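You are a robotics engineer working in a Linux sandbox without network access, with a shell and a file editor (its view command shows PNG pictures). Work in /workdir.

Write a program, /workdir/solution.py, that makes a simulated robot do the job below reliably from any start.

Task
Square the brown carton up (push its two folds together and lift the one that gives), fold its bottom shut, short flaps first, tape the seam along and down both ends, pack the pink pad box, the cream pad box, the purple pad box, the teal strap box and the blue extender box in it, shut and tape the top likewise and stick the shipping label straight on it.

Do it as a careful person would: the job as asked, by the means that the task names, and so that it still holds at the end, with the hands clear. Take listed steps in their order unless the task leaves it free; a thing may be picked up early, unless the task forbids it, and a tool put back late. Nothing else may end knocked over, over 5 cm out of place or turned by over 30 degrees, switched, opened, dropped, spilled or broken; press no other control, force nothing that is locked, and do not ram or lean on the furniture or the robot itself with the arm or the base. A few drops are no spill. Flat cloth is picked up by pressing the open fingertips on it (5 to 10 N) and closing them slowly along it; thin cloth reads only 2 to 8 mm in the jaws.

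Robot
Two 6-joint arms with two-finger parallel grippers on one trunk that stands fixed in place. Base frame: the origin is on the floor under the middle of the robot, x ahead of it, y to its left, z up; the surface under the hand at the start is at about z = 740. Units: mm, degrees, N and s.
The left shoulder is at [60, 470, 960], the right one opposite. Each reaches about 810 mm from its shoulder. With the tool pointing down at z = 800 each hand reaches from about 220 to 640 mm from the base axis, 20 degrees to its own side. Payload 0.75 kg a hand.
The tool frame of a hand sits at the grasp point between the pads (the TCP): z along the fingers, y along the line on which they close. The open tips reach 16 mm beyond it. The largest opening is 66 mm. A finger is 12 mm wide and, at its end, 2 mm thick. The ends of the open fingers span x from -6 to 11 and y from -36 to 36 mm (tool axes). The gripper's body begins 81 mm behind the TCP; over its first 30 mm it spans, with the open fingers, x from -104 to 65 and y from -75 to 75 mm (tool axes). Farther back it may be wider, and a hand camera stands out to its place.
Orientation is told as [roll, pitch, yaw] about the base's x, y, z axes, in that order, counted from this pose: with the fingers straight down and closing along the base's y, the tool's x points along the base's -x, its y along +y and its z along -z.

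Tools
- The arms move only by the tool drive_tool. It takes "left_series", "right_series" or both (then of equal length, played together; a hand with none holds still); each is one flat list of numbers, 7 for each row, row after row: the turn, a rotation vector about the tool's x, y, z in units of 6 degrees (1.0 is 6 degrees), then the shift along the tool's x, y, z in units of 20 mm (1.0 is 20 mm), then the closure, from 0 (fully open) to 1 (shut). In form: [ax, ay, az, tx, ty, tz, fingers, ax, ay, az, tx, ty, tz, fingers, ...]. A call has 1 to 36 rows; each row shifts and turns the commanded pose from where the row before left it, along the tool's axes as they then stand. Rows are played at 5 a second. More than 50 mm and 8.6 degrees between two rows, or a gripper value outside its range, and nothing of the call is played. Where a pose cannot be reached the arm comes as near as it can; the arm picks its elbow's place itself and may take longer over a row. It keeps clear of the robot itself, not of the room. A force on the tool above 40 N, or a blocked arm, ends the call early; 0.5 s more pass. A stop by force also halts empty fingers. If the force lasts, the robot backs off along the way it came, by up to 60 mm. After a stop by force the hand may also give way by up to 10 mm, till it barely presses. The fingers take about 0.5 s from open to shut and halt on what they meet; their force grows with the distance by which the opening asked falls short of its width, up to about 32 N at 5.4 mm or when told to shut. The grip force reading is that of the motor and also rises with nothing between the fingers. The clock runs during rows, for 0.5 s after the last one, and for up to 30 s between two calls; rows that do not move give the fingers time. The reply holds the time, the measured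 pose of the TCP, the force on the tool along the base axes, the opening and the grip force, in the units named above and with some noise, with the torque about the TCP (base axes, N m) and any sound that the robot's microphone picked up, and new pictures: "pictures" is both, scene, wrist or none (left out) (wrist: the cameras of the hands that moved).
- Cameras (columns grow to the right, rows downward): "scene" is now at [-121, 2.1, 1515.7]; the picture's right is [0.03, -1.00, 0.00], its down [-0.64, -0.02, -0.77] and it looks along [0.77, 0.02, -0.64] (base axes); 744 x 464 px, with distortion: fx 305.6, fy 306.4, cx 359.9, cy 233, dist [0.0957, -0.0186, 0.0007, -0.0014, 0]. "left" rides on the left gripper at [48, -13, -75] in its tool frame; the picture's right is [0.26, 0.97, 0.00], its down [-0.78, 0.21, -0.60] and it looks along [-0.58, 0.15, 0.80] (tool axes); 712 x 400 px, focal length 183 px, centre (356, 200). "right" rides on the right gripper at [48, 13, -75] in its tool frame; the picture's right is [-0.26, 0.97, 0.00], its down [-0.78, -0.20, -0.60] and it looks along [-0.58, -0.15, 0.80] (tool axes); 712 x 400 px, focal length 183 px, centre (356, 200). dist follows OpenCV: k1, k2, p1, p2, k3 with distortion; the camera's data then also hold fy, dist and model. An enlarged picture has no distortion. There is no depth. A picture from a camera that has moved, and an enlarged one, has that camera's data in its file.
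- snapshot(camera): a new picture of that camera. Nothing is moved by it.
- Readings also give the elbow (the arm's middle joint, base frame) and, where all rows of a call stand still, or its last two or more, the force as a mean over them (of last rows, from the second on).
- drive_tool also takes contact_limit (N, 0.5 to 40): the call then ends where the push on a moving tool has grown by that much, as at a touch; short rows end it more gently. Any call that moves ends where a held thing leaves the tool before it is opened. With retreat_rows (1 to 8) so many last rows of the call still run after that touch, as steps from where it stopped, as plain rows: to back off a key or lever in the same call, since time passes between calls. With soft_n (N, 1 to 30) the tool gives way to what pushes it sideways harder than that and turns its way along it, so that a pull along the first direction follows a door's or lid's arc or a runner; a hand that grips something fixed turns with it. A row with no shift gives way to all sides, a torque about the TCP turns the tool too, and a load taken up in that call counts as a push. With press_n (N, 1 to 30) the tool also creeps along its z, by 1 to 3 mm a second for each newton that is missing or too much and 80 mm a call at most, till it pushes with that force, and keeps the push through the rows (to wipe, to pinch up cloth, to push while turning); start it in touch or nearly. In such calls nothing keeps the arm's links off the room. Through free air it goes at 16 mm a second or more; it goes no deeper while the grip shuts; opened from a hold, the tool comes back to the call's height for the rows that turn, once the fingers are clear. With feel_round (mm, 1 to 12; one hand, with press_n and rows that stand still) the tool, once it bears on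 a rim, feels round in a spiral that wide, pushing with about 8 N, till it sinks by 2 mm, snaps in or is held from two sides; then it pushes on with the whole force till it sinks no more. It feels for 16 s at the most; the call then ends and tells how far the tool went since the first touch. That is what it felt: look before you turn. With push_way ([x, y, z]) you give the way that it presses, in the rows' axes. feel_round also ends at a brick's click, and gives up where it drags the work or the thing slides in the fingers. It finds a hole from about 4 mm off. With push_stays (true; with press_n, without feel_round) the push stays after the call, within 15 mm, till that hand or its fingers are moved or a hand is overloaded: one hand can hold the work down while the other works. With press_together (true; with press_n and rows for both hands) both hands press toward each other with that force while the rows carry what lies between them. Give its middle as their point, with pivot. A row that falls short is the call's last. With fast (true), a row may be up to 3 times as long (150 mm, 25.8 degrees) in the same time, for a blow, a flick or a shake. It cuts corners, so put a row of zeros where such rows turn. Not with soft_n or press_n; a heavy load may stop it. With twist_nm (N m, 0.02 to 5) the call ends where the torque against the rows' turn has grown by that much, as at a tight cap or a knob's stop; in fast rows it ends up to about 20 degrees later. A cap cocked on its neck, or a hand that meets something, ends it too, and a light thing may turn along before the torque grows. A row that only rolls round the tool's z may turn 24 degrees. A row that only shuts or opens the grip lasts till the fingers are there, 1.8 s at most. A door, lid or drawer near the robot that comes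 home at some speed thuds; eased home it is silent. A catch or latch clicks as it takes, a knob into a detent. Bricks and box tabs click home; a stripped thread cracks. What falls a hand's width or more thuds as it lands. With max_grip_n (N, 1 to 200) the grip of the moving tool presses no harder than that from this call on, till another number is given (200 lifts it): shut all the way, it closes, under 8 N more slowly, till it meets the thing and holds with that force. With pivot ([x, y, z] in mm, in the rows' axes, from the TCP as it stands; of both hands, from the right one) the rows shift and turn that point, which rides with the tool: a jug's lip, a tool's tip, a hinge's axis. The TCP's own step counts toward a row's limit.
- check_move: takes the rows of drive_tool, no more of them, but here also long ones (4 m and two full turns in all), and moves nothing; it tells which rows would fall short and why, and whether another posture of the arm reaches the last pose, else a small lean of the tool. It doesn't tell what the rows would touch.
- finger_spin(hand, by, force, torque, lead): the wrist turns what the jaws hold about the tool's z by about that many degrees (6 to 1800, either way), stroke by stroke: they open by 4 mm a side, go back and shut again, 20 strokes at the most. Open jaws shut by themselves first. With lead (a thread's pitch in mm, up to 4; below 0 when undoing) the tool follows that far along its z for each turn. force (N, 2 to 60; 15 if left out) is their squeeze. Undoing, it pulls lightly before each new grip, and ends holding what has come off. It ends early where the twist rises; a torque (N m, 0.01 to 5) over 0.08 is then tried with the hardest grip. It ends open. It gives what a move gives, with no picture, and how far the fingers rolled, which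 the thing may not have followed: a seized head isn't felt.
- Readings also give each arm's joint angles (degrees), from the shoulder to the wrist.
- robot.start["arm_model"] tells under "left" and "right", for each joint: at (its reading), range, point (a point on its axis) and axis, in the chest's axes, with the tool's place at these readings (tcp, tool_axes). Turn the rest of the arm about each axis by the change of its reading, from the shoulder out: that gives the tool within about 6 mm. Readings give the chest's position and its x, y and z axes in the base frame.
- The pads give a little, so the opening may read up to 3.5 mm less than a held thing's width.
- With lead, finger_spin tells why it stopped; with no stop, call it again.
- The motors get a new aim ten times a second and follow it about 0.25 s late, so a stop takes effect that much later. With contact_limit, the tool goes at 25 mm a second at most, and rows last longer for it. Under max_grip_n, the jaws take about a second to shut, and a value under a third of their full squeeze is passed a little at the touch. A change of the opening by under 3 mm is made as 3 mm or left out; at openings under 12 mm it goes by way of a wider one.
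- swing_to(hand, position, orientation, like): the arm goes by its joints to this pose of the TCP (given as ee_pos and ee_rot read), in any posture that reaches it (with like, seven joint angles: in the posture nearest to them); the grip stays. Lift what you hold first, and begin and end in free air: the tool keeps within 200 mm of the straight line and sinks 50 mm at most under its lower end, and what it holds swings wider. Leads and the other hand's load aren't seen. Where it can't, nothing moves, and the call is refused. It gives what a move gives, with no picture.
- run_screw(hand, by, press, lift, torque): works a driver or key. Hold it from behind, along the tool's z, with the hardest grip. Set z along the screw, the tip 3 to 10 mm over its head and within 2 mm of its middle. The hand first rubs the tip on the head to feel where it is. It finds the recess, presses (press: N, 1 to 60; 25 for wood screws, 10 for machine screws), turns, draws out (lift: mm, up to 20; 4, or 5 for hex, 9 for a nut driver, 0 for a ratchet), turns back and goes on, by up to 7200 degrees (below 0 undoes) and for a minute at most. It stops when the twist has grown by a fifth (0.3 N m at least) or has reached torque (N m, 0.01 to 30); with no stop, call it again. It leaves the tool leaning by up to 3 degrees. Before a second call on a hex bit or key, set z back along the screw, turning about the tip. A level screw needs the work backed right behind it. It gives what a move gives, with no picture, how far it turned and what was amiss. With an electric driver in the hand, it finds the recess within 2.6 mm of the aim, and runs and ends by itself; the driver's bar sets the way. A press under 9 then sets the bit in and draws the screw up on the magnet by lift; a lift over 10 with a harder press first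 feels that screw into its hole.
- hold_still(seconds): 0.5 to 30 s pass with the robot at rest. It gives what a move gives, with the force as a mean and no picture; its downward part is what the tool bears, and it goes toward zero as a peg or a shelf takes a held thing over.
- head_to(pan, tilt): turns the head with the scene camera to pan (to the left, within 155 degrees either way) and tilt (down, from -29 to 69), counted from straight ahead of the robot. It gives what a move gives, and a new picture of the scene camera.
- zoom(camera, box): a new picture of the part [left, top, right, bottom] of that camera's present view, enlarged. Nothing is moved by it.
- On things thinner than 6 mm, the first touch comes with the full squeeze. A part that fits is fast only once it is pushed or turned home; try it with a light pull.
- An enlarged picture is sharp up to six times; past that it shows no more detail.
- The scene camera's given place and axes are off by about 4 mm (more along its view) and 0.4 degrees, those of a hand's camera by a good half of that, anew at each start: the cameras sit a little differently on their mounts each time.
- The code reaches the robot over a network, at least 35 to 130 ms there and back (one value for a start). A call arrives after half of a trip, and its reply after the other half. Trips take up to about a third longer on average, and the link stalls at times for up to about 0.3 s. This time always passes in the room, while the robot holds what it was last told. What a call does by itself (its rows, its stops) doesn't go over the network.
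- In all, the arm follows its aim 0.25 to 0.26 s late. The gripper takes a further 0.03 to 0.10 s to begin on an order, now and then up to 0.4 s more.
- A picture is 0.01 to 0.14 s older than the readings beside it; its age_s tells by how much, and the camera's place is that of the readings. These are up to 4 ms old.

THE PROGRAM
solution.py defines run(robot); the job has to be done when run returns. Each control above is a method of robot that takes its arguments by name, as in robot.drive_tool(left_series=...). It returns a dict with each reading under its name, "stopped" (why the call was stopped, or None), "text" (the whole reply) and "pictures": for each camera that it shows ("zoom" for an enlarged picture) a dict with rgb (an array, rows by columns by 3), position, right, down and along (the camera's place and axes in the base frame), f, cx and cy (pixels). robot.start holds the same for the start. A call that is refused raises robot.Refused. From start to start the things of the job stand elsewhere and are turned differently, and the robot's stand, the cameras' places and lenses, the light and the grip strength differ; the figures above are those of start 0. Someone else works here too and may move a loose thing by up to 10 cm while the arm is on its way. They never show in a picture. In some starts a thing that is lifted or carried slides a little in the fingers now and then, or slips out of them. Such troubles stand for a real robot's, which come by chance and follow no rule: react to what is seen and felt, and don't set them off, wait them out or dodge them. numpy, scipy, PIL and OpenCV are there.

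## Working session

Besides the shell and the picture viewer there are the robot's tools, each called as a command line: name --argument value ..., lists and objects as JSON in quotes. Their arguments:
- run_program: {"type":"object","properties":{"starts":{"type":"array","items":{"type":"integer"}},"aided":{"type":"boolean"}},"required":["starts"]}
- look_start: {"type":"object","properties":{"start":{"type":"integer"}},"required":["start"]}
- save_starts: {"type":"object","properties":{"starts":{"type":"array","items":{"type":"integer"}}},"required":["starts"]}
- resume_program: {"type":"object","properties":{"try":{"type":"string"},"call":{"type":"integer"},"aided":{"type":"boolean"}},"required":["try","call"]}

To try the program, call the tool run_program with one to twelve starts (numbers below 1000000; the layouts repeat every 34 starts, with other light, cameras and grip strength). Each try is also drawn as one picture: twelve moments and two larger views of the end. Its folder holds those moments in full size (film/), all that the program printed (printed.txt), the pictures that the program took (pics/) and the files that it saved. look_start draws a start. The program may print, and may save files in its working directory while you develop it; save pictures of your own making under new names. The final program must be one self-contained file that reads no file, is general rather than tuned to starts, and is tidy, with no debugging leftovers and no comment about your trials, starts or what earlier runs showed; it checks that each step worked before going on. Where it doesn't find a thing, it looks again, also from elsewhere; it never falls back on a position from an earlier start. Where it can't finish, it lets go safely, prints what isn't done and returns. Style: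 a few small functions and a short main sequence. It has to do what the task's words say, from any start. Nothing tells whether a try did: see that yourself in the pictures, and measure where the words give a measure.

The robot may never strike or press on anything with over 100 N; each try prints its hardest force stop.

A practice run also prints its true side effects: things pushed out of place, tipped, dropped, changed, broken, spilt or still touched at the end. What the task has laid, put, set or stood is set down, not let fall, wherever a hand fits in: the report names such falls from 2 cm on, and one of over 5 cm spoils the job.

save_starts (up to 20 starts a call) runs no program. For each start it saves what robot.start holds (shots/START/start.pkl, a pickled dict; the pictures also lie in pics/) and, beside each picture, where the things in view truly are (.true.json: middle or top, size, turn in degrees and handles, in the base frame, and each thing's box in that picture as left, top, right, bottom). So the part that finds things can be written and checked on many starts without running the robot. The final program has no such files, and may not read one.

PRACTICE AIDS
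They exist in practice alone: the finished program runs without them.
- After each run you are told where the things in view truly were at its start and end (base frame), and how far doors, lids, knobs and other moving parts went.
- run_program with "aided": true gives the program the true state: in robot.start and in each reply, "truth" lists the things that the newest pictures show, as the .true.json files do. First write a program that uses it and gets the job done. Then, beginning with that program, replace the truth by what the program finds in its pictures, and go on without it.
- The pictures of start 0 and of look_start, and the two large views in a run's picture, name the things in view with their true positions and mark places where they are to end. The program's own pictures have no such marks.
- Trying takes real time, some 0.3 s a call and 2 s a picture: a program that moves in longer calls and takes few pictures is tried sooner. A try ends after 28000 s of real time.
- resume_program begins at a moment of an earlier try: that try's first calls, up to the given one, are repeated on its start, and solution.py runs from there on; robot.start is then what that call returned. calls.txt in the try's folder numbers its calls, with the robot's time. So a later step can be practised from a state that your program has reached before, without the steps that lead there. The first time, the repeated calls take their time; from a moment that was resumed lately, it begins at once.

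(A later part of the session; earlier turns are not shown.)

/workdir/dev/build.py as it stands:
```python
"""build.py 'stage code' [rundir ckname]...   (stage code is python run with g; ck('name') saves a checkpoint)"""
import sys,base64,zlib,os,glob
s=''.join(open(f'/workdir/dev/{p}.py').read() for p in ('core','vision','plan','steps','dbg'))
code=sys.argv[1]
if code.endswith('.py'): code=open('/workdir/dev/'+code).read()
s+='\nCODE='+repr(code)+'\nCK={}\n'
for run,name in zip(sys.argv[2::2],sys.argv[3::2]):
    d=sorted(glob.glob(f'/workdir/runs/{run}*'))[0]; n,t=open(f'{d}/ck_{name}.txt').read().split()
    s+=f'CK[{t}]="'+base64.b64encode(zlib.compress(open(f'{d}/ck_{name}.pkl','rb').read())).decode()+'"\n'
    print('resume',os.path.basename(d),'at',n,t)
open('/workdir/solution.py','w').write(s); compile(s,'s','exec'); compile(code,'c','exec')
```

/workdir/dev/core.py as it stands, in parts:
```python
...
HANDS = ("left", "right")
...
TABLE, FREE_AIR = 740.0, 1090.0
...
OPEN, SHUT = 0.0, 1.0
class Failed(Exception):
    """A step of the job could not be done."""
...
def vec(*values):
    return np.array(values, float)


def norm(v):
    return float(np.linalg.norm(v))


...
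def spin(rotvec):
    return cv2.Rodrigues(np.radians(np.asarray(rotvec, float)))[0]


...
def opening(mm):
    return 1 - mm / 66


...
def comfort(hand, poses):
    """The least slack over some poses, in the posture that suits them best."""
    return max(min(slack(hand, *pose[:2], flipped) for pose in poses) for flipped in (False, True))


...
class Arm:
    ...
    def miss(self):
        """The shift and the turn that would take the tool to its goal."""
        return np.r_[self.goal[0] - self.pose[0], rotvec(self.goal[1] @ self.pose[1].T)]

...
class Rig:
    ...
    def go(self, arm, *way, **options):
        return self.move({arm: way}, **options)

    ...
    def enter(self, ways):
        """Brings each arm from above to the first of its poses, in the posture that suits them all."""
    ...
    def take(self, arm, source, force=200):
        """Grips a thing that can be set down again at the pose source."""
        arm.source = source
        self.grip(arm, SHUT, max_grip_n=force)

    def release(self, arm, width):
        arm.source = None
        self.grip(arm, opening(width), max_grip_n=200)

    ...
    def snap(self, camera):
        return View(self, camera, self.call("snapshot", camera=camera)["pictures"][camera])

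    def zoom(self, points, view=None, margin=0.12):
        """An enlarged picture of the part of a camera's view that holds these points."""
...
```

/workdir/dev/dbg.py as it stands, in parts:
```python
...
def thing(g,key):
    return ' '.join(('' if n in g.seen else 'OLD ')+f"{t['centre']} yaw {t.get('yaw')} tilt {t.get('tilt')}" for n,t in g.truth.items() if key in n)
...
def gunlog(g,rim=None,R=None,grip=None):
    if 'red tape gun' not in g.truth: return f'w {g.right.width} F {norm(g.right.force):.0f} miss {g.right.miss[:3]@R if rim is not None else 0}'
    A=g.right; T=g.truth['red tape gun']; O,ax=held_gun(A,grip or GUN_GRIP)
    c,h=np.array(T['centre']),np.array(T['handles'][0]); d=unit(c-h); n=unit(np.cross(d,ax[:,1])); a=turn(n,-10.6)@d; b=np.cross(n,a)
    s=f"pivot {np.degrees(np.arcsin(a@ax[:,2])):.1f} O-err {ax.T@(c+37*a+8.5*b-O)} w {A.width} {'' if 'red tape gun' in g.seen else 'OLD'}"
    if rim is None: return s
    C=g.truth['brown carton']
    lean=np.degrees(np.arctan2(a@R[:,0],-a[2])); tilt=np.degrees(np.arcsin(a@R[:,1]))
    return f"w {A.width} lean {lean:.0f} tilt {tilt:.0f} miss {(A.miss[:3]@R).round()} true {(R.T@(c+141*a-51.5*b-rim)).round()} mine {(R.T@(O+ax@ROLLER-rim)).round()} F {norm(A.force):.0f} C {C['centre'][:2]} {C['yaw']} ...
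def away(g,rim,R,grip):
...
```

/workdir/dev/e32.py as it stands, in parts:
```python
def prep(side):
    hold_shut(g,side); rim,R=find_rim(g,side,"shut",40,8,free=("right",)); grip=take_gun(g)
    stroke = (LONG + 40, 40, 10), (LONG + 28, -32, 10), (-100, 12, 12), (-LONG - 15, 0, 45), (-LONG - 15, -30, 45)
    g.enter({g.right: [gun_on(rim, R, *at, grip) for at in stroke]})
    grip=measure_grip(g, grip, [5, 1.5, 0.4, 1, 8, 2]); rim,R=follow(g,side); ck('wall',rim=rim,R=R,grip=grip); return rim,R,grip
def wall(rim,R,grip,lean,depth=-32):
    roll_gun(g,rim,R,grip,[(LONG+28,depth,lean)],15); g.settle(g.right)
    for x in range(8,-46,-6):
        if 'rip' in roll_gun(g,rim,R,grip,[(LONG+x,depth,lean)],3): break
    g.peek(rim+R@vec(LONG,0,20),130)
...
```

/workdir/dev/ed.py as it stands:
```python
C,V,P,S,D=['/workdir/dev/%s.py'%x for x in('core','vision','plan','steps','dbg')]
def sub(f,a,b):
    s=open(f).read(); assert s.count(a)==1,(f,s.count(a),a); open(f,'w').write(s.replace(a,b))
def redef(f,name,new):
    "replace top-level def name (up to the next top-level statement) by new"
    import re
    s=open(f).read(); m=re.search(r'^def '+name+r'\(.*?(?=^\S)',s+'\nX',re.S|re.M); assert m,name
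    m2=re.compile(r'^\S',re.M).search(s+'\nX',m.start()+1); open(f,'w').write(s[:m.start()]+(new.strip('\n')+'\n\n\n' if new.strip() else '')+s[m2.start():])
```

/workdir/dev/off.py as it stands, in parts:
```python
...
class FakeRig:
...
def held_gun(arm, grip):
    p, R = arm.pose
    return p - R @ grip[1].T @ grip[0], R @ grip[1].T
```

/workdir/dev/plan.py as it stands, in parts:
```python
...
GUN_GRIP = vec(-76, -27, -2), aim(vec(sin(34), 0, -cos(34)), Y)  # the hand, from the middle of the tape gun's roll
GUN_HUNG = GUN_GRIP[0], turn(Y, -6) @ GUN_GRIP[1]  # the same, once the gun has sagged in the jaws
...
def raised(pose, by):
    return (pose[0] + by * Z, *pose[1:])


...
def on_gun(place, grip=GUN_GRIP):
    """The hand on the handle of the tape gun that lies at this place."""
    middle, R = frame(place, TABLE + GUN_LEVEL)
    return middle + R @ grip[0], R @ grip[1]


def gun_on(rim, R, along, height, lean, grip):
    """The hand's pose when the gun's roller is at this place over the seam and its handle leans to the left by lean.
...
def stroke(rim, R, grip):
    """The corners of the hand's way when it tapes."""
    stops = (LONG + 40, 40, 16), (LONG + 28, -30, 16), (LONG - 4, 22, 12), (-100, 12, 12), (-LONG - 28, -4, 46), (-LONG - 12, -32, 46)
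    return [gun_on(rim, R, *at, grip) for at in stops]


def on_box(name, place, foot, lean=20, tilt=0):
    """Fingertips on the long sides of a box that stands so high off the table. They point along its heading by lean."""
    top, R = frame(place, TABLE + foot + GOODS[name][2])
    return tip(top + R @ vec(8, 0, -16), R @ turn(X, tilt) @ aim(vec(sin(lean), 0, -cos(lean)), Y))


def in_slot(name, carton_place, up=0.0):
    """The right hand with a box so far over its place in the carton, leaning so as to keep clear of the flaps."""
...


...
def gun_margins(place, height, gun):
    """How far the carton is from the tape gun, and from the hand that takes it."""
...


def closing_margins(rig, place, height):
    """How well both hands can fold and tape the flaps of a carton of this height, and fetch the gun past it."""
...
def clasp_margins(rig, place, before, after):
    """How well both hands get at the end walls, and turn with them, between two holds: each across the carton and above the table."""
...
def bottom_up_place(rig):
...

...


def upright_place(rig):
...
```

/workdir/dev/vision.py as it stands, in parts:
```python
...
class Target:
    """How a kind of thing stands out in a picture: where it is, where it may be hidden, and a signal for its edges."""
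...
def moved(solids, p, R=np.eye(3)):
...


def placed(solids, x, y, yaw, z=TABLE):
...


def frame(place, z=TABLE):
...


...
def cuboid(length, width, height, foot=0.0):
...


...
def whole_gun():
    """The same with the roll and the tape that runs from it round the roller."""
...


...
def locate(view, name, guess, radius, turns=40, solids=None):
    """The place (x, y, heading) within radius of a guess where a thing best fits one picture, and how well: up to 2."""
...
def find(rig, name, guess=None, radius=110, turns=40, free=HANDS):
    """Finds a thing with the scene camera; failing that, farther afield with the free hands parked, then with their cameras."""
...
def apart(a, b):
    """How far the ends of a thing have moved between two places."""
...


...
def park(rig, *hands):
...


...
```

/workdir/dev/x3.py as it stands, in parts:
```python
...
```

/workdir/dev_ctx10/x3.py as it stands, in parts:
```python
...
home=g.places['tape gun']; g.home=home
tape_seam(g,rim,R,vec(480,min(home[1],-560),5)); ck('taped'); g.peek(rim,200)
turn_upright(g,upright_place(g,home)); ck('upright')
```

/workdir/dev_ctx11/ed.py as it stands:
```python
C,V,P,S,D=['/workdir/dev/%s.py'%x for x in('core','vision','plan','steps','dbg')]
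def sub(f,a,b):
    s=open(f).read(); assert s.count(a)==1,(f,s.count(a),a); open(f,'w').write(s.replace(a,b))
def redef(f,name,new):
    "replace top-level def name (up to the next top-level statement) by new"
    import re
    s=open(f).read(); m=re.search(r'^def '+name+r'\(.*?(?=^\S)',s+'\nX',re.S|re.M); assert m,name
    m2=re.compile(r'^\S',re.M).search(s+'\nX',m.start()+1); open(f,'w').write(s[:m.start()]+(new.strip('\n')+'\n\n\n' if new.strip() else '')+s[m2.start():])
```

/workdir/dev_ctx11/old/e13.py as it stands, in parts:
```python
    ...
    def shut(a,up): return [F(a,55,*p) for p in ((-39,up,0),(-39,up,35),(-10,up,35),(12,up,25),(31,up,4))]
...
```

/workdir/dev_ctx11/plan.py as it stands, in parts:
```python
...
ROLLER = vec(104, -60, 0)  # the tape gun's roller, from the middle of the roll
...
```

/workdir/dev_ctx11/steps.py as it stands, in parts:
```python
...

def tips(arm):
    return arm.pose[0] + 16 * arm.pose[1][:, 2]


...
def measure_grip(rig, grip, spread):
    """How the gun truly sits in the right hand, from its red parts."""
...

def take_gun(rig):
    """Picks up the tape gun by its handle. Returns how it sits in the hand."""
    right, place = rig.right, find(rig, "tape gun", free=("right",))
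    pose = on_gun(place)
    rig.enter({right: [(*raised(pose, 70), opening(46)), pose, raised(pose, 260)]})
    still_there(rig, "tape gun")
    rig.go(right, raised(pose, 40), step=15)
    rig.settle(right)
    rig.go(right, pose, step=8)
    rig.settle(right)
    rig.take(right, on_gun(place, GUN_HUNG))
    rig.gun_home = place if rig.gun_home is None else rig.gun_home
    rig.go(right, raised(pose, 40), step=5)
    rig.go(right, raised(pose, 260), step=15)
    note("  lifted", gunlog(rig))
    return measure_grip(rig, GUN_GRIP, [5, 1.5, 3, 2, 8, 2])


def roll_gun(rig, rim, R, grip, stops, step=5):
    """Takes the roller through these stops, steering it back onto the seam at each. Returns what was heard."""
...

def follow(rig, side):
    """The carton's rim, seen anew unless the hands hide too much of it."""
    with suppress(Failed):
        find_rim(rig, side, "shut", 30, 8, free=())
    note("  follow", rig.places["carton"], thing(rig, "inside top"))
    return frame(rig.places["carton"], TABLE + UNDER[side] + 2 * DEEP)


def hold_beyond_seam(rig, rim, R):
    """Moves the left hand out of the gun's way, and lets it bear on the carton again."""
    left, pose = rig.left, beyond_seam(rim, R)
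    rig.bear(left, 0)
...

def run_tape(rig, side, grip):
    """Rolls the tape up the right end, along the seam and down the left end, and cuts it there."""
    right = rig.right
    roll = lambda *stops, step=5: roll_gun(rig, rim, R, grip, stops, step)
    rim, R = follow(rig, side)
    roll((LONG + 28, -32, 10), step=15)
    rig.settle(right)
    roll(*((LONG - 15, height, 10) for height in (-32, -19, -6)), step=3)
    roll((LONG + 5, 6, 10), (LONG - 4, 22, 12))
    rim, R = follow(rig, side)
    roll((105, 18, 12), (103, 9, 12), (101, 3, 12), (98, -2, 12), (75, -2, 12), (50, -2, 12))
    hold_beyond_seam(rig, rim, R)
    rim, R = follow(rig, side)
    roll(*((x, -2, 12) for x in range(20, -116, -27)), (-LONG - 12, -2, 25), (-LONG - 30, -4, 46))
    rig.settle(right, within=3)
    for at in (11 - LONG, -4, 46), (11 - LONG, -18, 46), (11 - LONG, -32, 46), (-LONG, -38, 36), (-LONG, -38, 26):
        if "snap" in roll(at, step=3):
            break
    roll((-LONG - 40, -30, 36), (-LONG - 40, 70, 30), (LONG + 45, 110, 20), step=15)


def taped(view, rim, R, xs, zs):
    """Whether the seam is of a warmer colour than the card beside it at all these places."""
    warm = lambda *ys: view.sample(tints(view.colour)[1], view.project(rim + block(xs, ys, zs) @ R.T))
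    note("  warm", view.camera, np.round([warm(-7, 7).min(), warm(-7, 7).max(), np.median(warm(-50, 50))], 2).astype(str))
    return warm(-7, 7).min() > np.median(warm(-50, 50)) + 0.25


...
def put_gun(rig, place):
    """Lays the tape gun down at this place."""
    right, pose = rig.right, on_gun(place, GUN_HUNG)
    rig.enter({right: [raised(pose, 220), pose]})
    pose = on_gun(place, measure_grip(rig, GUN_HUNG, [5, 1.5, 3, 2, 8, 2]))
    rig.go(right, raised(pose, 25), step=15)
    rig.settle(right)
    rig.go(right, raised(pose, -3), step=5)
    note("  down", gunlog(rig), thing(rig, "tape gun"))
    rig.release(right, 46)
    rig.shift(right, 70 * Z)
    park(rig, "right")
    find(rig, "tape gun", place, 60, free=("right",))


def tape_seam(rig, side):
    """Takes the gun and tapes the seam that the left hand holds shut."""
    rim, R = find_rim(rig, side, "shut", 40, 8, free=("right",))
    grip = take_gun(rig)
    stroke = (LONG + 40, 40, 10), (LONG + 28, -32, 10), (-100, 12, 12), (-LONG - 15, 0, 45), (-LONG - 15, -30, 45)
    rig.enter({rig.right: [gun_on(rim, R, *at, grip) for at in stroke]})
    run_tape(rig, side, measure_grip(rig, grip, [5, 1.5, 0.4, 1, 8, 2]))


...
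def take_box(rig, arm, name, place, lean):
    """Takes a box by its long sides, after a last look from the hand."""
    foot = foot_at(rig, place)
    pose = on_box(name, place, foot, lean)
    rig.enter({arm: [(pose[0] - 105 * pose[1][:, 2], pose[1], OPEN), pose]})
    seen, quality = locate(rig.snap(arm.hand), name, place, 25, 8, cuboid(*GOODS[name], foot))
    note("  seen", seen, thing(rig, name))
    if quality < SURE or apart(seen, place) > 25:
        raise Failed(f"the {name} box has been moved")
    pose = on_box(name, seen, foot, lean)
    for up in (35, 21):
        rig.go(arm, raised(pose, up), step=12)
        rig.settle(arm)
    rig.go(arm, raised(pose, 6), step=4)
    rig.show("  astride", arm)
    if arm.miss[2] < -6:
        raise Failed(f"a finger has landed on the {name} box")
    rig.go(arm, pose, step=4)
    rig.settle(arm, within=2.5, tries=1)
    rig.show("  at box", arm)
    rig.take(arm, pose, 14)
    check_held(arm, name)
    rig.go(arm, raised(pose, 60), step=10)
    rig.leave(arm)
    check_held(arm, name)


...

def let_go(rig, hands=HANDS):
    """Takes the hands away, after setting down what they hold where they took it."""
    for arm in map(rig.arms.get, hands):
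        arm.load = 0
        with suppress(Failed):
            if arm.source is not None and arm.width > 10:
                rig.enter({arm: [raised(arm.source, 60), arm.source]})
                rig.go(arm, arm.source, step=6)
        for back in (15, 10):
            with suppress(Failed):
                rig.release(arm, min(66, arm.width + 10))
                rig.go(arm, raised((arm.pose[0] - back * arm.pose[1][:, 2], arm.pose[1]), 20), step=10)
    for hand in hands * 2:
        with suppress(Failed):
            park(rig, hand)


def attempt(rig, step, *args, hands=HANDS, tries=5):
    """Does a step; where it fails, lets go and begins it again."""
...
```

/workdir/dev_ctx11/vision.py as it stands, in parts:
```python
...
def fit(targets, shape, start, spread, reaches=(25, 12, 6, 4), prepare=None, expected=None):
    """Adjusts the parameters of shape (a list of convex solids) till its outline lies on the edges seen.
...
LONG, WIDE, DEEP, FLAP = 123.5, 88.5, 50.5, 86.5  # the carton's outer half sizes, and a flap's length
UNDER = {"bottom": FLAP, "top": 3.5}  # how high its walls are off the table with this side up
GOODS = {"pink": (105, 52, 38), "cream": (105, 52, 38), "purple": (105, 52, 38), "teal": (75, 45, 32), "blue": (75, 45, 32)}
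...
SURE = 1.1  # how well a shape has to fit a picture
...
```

```bash
cd /workdir && python3 - <<'EOF'
exec(open('dev/ed.py').read())
redef(S,'measure_grip','''def measure_grip(rig, grip):
    """How the gun truly sits in the right hand."""
    def slipped(v):
        return grip[0] + v[:3], spin(v[3:]) @ grip[1]

    shape = lambda v: moved(whole_gun(), *held_gun(rig.right, slipped(v)))
    target = Target(rig.zoom(np.vstack(shape(np.zeros(6))), margin=0.2), "tape")
    for pivot in (0, 15, -15, 30, 45):
        values, (match,) = fit([target], shape, vec(0, 0, 0, 0, pivot, 0), [4, 1.5, 1.5, 1.5, 8, 2], (45, 30, 15, 8, 4))
        note(f"  grip {values} {match:.2f}", gunlog(rig, grip=slipped(values)))
        if match > 0.4 and 12 < rig.right.width < 30:
            return slipped(values)
    raise Failed("the tape gun is not in the hand")
''')
redef(S,'take_gun','''def take_gun(rig):
    """Picks up the tape gun by its handle. Returns how it sits in the hand."""
    right = rig.right
    place = look_closely(rig, right, "tape gun", find(rig, "tape gun", free=("right",)), on_gun, 170)
    pose = on_gun(place)
    rig.go(right, (*raised(pose, 70), opening(46)), raised(pose, 40), step=15)
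    rig.settle(right)
    rig.go(right, pose, step=8)
    rig.settle(right)
    note("  at gun", gunlog(rig))
    rig.take(right, on_gun(place, GUN_HUNG))
    rig.gun_home = place if rig.gun_home is None else rig.gun_home
    rig.go(right, raised(pose, 40), step=5)
    rig.go(right, raised(pose, 260), step=15)
    return measure_grip(rig, GUN_GRIP)
''')
sub(S,'''def tips(arm):''','''def look_closely(rig, arm, name, place, grasp, back, solids=None):
    """Brings a hand to so far behind its pose grasp(place), and finds the thing anew with its camera."""
    p, R = grasp(place)
    rig.enter({arm: [(p - back * R[:, 2], R, OPEN), (p, R)]})
    seen, quality = locate(rig.snap(arm.hand), name, place, 25, 8, solids)
    note("  seen", place, seen, thing(rig, name))
    if quality < SURE or apart(seen, place) > 25:
        raise Failed(f"the {name} has been moved")
    return seen


def tips(arm):''')
sub(S,'''    pose = on_box(name, place, foot, lean)
    rig.enter({arm: [(pose[0] - 105 * pose[1][:, 2], pose[1], OPEN), pose]})
    seen, quality = locate(rig.snap(arm.hand), name, place, 25, 8, cuboid(*GOODS[name], foot))
    note("  seen", seen, thing(rig, name))
    if quality < SURE or apart(seen, place) > 25:
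        raise Failed(f"the {name} box has been moved")
    pose = on_box(name, seen, foot, lean)
''','''    grasp = lambda place: on_box(name, place, foot, lean)
    pose = grasp(look_closely(rig, arm, name, place, grasp, 105, cuboid(*GOODS[name], foot)))
''')
redef(S,'roll_gun','''def roll_gun(rig, rim, R, grip, stops, step, until):
    """Takes the roller through these stops, steering it back onto the seam at each. Returns the one at which the sound until is heard."""
    right = rig.right
    for at in stops:
        heard = []
        try:
            heard = rig.go(right, gun_on(rim + 2 * R[:, 1], R, *at, grip), step=step)
        except Failed:
            if right.width < 12:
                raise
        astray = right.miss.reshape(2, 3) @ R * [[0, 1, 0], [1, 0, 1]]
        right.trim = np.clip(right.trim + 0.7 * (astray @ R.T).ravel(), -15, 15)
        note(f"  roll {vec(*at).round()}", gunlog(rig, rim, R, grip))
        if until in heard:
            return at
    return None
''')
redef(S,'follow','''def follow(rig, side):
    """The rim of the carton whose flaps are held shut, from what the hands leave in sight of their edges."""
    height = UNDER[side] + 2 * DEEP
    lid = lambda place: placed(cuboid(2 * LONG, 2 * WIDE, 1, height), *place)
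    target = Target(rig.zoom(lid(rig.places["carton"])[0], margin=0.25), "card")
    place, (match,) = fit([target], lid, rig.places["carton"], [10, 10, 4], (45, 25, 12, 6, 4))
    note(f"  follow {place} {match:.2f}", thing(rig, "inside top"))
    if match > 0.2:
        rig.places["carton"] = place
    return frame(rig.places["carton"], TABLE + height)
''')
redef(S,'run_tape','''def run_tape(rig, side, grip):
    """Rolls the tape up the right end, along the seam and down the left end, and cuts it there."""
    def roll(*stops, step=5, until=None):
        return roll_gun(rig, rim, R, grip, stops, step, until)

    def settle(within):
        with suppress(Failed):
            rig.settle(rig.right, within=within)

    rim, R = follow(rig, side)
    roll((LONG + 28, -30, 16), step=15)
    settle(1.5)
    taken = roll(*((LONG - depth, -30, 16) for depth in range(12, 50, 6)), step=3, until="rip")
    if not taken:
        roll((LONG + 28, -30, 16))
        raise Failed("the tape does not take")
    roll((taken[0] - 3, -18, 16), (taken[0] - 3, -6, 16), step=3)
    roll((LONG - 4, -4, 15), (LONG + 5, 6, 14), (LONG - 4, 22, 12))
    rim, R = follow(rig, side)
    roll((105, 18, 12), (103, 9, 12), (101, 3, 12), (98, -2, 12), (75, -2, 12), (50, -2, 12))
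    hold_beyond_seam(rig, rim, R)
    rim, R = follow(rig, side)
    roll(*((x, -2, 12) for x in range(20, -116, -27)), (-LONG - 12, -2, 25), (-LONG - 28, -4, 46))
    settle(3)
    roll(*((11 - LONG, height, 46) for height in (-4, -18, -32)), (-LONG, -38, 36), (-LONG, -38, 26), step=3, until="snap")
    roll((-LONG - 40, -30, 36), (-LONG - 40, 70, 30), (LONG + 45, 110, 20), step=15)
''')
redef(S,'tape_seam','''def tape_seam(rig, side):
    """Takes the gun and tapes the seam that the left hand holds shut."""
    rim, R = follow(rig, side)
    grip = take_gun(rig)
    rig.enter({rig.right: stroke(rim, R, grip)})
    run_tape(rig, side, measure_grip(rig, grip))
''')
sub(S,"measure_grip(rig, GUN_HUNG, [5, 1.5, 3, 2, 8, 2])","measure_grip(rig, GUN_HUNG)")
redef(S,'let_go','''def let_go(rig, hands=HANDS):
    """Takes the hands away, after setting down what they hold where they took it."""
    for arm in map(rig.arms.get, hands):
        arm.load = 0
        for _ in range(6):
            with suppress(Failed):
                if arm.source is not None and arm.width > 10:
                    rig.enter({arm: [raised(arm.source, 60), arm.source]})
                    rig.go(arm, arm.source, step=6)
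                break
        for back in (15, 10):
            with suppress(Failed):
                rig.release(arm, min(66, arm.width + 10))
                rig.go(arm, raised((arm.pose[0] - back * arm.pose[1][:, 2], arm.pose[1]), 20), step=10)
    for hand in hands * 2:
        with suppress(Failed):
            park(rig, hand)
''')
sub(D,'''    return f"w {A.width} lean {lean:.0f} tilt {tilt:.0f} miss {(A.miss[:3]@R).round()} true {(R.T@(c+141*a-51.5*b-rim)).round()} mine {(R.T@(O+ax@ROLLER-rim)).round()} F {norm(A.force):.0f} C {C['centre'][:2]} {C['yaw']}"''','''    return f"w {A.width} l {lean:.0f} t {tilt:.0f} m {(A.miss[:3]@R).round()} true {(R.T@(c+141*a-51.5*b-rim)).round()} mine {(R.T@(O+ax@ROLLER-rim)).round()} F {norm(A.force):.0f}"''')
EOF
sed -i 's/mine \\\[(.\*?)\\\]/mine \\[(.*?)\\]/; s/ w (\\S+) true/ w (\\S+) .*?true/' dev/x3.py; grep -n "re.search" dev/x3.py
cat > dev/m7.py <<'EOF'
exec(open('/workdir/dev/off.py').read())
note=lambda *a:None
import sys
for n in eval(sys.argv[1]):
    g=FakeRig(n); g.gun_home=g.places['tape gun'].copy(); out=[]
    b=bottom_up_place(g); p=b-vec(8,0,3)
    m=[*closing_margins(g,p,187.5),*clasp_margins(g,p,(-50,DEEP+FLAP+15),(55,DEEP+FLAP))]
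    g.places['tape gun']=vec(480,min(g.gun_home[1],-560),5); u=upright_place(g); q=u-vec(8,0,3)
    k=[*closing_margins(g,q,104.5),*clasp_margins(g,q,(-34,WIDE+55),(55,DEEP+37)),*gun_margins(q,108,g.gun_home),comfort("right",[in_slot(name,q,up) for name in("pink","purple") for up in(0,215)])]
    N='edge up foot gun gunq3 lhold gunfoot gunhand lflap rflap lroom lease rroom rease homefoot homehand slot'.split()
    low=lambda m:' '.join(f'{N[i]}={m[i]:.0f}' for i in np.argsort(m)[:4])
    print(n,p,low(m),'|',q,low(k),flush=True)
EOF
time (python3 dev/m7.py "range(0,34,2)" > /tmp/a.txt & python3 dev/m7.py "range(1,34,2)" > /tmp/b.txt; wait); sort -n /tmp/a.txt /tmp/b.txt | sed 's/\. / /g; s/\.\]/]/g; s/  */ /g'
```

```text
6:        m=re.search(r'roll \[(.*?)\] w (\S+) .*?true \[(.*?)\] mine \[(.*?)\]',l)
0 [ 380 -200 -75] rease=8 lflap=9 gunq3=10 gunhand=13 | [ 360 -200 -80] slot=11 gunq3=11 lhold=12 lflap=13
1 [ 400 -140 -65] gunq3=4 rflap=4 rease=4 lroom=5 | [ 380 -160 -70] lroom=6 rease=10 homehand=10 slot=15
2 [ 380 -200 -75] rease=8 lflap=9 rroom=9 gunq3=10 | [ 320 -220 -85] lroom=6 slot=9 lhold=9 lflap=11
3 [ 380 -200 -75] rease=8 edge=9 lflap=9 gunq3=10 | [ 400 -180 -75] gunq3=11 rease=11 lhold=13 lflap=14
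4 [ 380 -200 -75] rease=8 lflap=9 gunq3=10 lroom=14 | [ 360 -200 -80] slot=11 gunq3=11 lhold=12 lflap=13
5 [ 380 -200 -75] rease=8 lflap=9 gunq3=10 lroom=14 | [ 360 -200 -80] slot=11 gunq3=11 lhold=12 lflap=13
6 [ 380 -200 -75] rease=8 lflap=9 gunq3=10 lroom=14 | [ 360 -200 -80] slot=11 gunq3=11 lhold=12 lflap=13
7 [ 380 -200 -75] rease=8 lflap=9 gunq3=10 lroom=14 | [ 400 -220 -75] rease=7 lhold=7 lroom=10 lflap=10
8 [ 380 -200 -75] rease=8 lflap=9 gunq3=10 up=12 | [ 360 -200 -80] edge=11 slot=11 gunq3=11 lhold=12
9 [ 400 -200 -75] lflap=7 rease=7 gunq3=8 rflap=12 | [ 400 -180 -75] gunq3=11 rease=11 lhold=13 lflap=14
10 [ 400 -200 -75] lflap=7 rease=7 gunq3=8 rflap=12 | [ 400 -220 -75] rease=7 lhold=7 lflap=10 slot=12
11 [ 380 -200 -75] rease=8 lflap=9 gunq3=10 edge=11 | [ 400 -180 -75] gunq3=11 rease=11 lhold=13 lflap=14
12 [ 380 -200 -75] rease=8 lflap=9 gunq3=10 lroom=14 | [ 360 -200 -80] slot=11 gunq3=11 lhold=12 lflap=13
13 [ 380 -200 -75] rease=8 lflap=9 gunq3=10 lroom=14 | [ 360 -200 -80] slot=11 gunq3=11 lhold=12 lflap=13
14 [ 380 -200 -75] up=7 foot=7 gunfoot=7 rease=8 | [ 400 -180 -75] gunq3=11 rease=11 lhold=13 lflap=14
15 [ 380 -200 -75] rease=8 lflap=9 gunq3=10 lroom=14 | [ 380 -240 -75] lroom=6 rease=7 lhold=8 lflap=8
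16 [ 420 -180 -70] rease=4 up=4 foot=4 rflap=6 | [ 400 -180 -75] homehand=8 gunq3=11 rease=11 homefoot=13
17 [ 380 -200 -75] rease=8 lflap=9 gunq3=10 lroom=14 | [ 360 -200 -80] slot=11 gunq3=11 lhold=12 lflap=13
18 [ 380 -200 -75] rease=8 lflap=9 gunq3=10 lroom=14 | [ 360 -200 -80] slot=11 gunq3=11 lhold=12 lflap=13
19 [ 380 -200 -75] rease=8 lflap=9 gunq3=10 edge=11 | [ 400 -180 -75] gunq3=11 rease=11 lhold=13 lflap=14
20 [ 380 -200 -75] rease=8 lflap=9 gunq3=10 lroom=14 | [ 360 -200 -80] slot=11 gunq3=11 lhold=12 lflap=13
21 [ 380 -200 -75] rease=8 lflap=9 gunq3=10 lroom=14 | [ 340 -260 -80] lroom=2 slot=4 lhold=4 lflap=6
22 [ 380 -200 -75] rease=8 lflap=9 gunq3=10 lroom=14 | [ 360 -200 -80] slot=11 gunq3=11 lhold=12 lflap=13
23 [ 380 -200 -75] rease=8 edge=9 lflap=9 gunq3=10 | [ 400 -180 -75] gunq3=11 rease=11 lhold=13 lflap=14
24 [ 420 -180 -70] rease=4 up=4 gunfoot=4 foot=4 | [ 420 -160 -70] rease=7 gunq3=13 homefoot=14 lroom=16
25 [ 400 -180 -70] rease=5 rflap=9 up=10 foot=10 | [ 400 -180 -75] gunq3=11 homefoot=11 rease=11 homehand=12
26 [ 380 -200 -75] rease=8 lflap=9 gunq3=10 lroom=14 | [ 360 -200 -80] slot=11 gunq3=11 lhold=12 lflap=13
27 [ 380 -200 -75] rease=8 lflap=9 gunq3=10 edge=11 | [ 400 -220 -75] rease=7 lhold=7 lflap=10 slot=12
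28 [ 400 -140 -65] gunq3=4 rflap=4 rease=4 lroom=5 | [ 380 -160 -70] lroom=6 homehand=6 homefoot=9 rease=10
29 [ 380 -200 -75] rease=8 lflap=9 gunq3=10 lroom=14 | [ 360 -200 -80] slot=11 gunq3=11 lhold=12 lflap=13
30 [ 380 -200 -75] rease=8 lflap=9 gunq3=10 lroom=14 | [ 360 -200 -80] slot=11 gunq3=11 lhold=12 lflap=13
31 [ 400 -140 -65] gunq3=4 rflap=4 rease=4 lroom=5 | [ 420 -160 -70] rease=7 homehand=8 rroom=11 gunq3=13
32 [ 380 -200 -75] rease=8 lflap=9 gunq3=10 lroom=14 | [ 360 -220 -80] lhold=8 slot=9 lflap=11 rease=12
33 [ 380 -200 -75] rease=8 edge=9 lflap=9 gunq3=10 | [ 380 -180 -75] lroom=6 edge=9 rease=11 gunq3=12
real	1m37.381s
user	3m5.478s
sys	0m0.104s
```

```bash
cd /workdir; python3 dev/build.py "job(g)"
```

```text
(no output)
```

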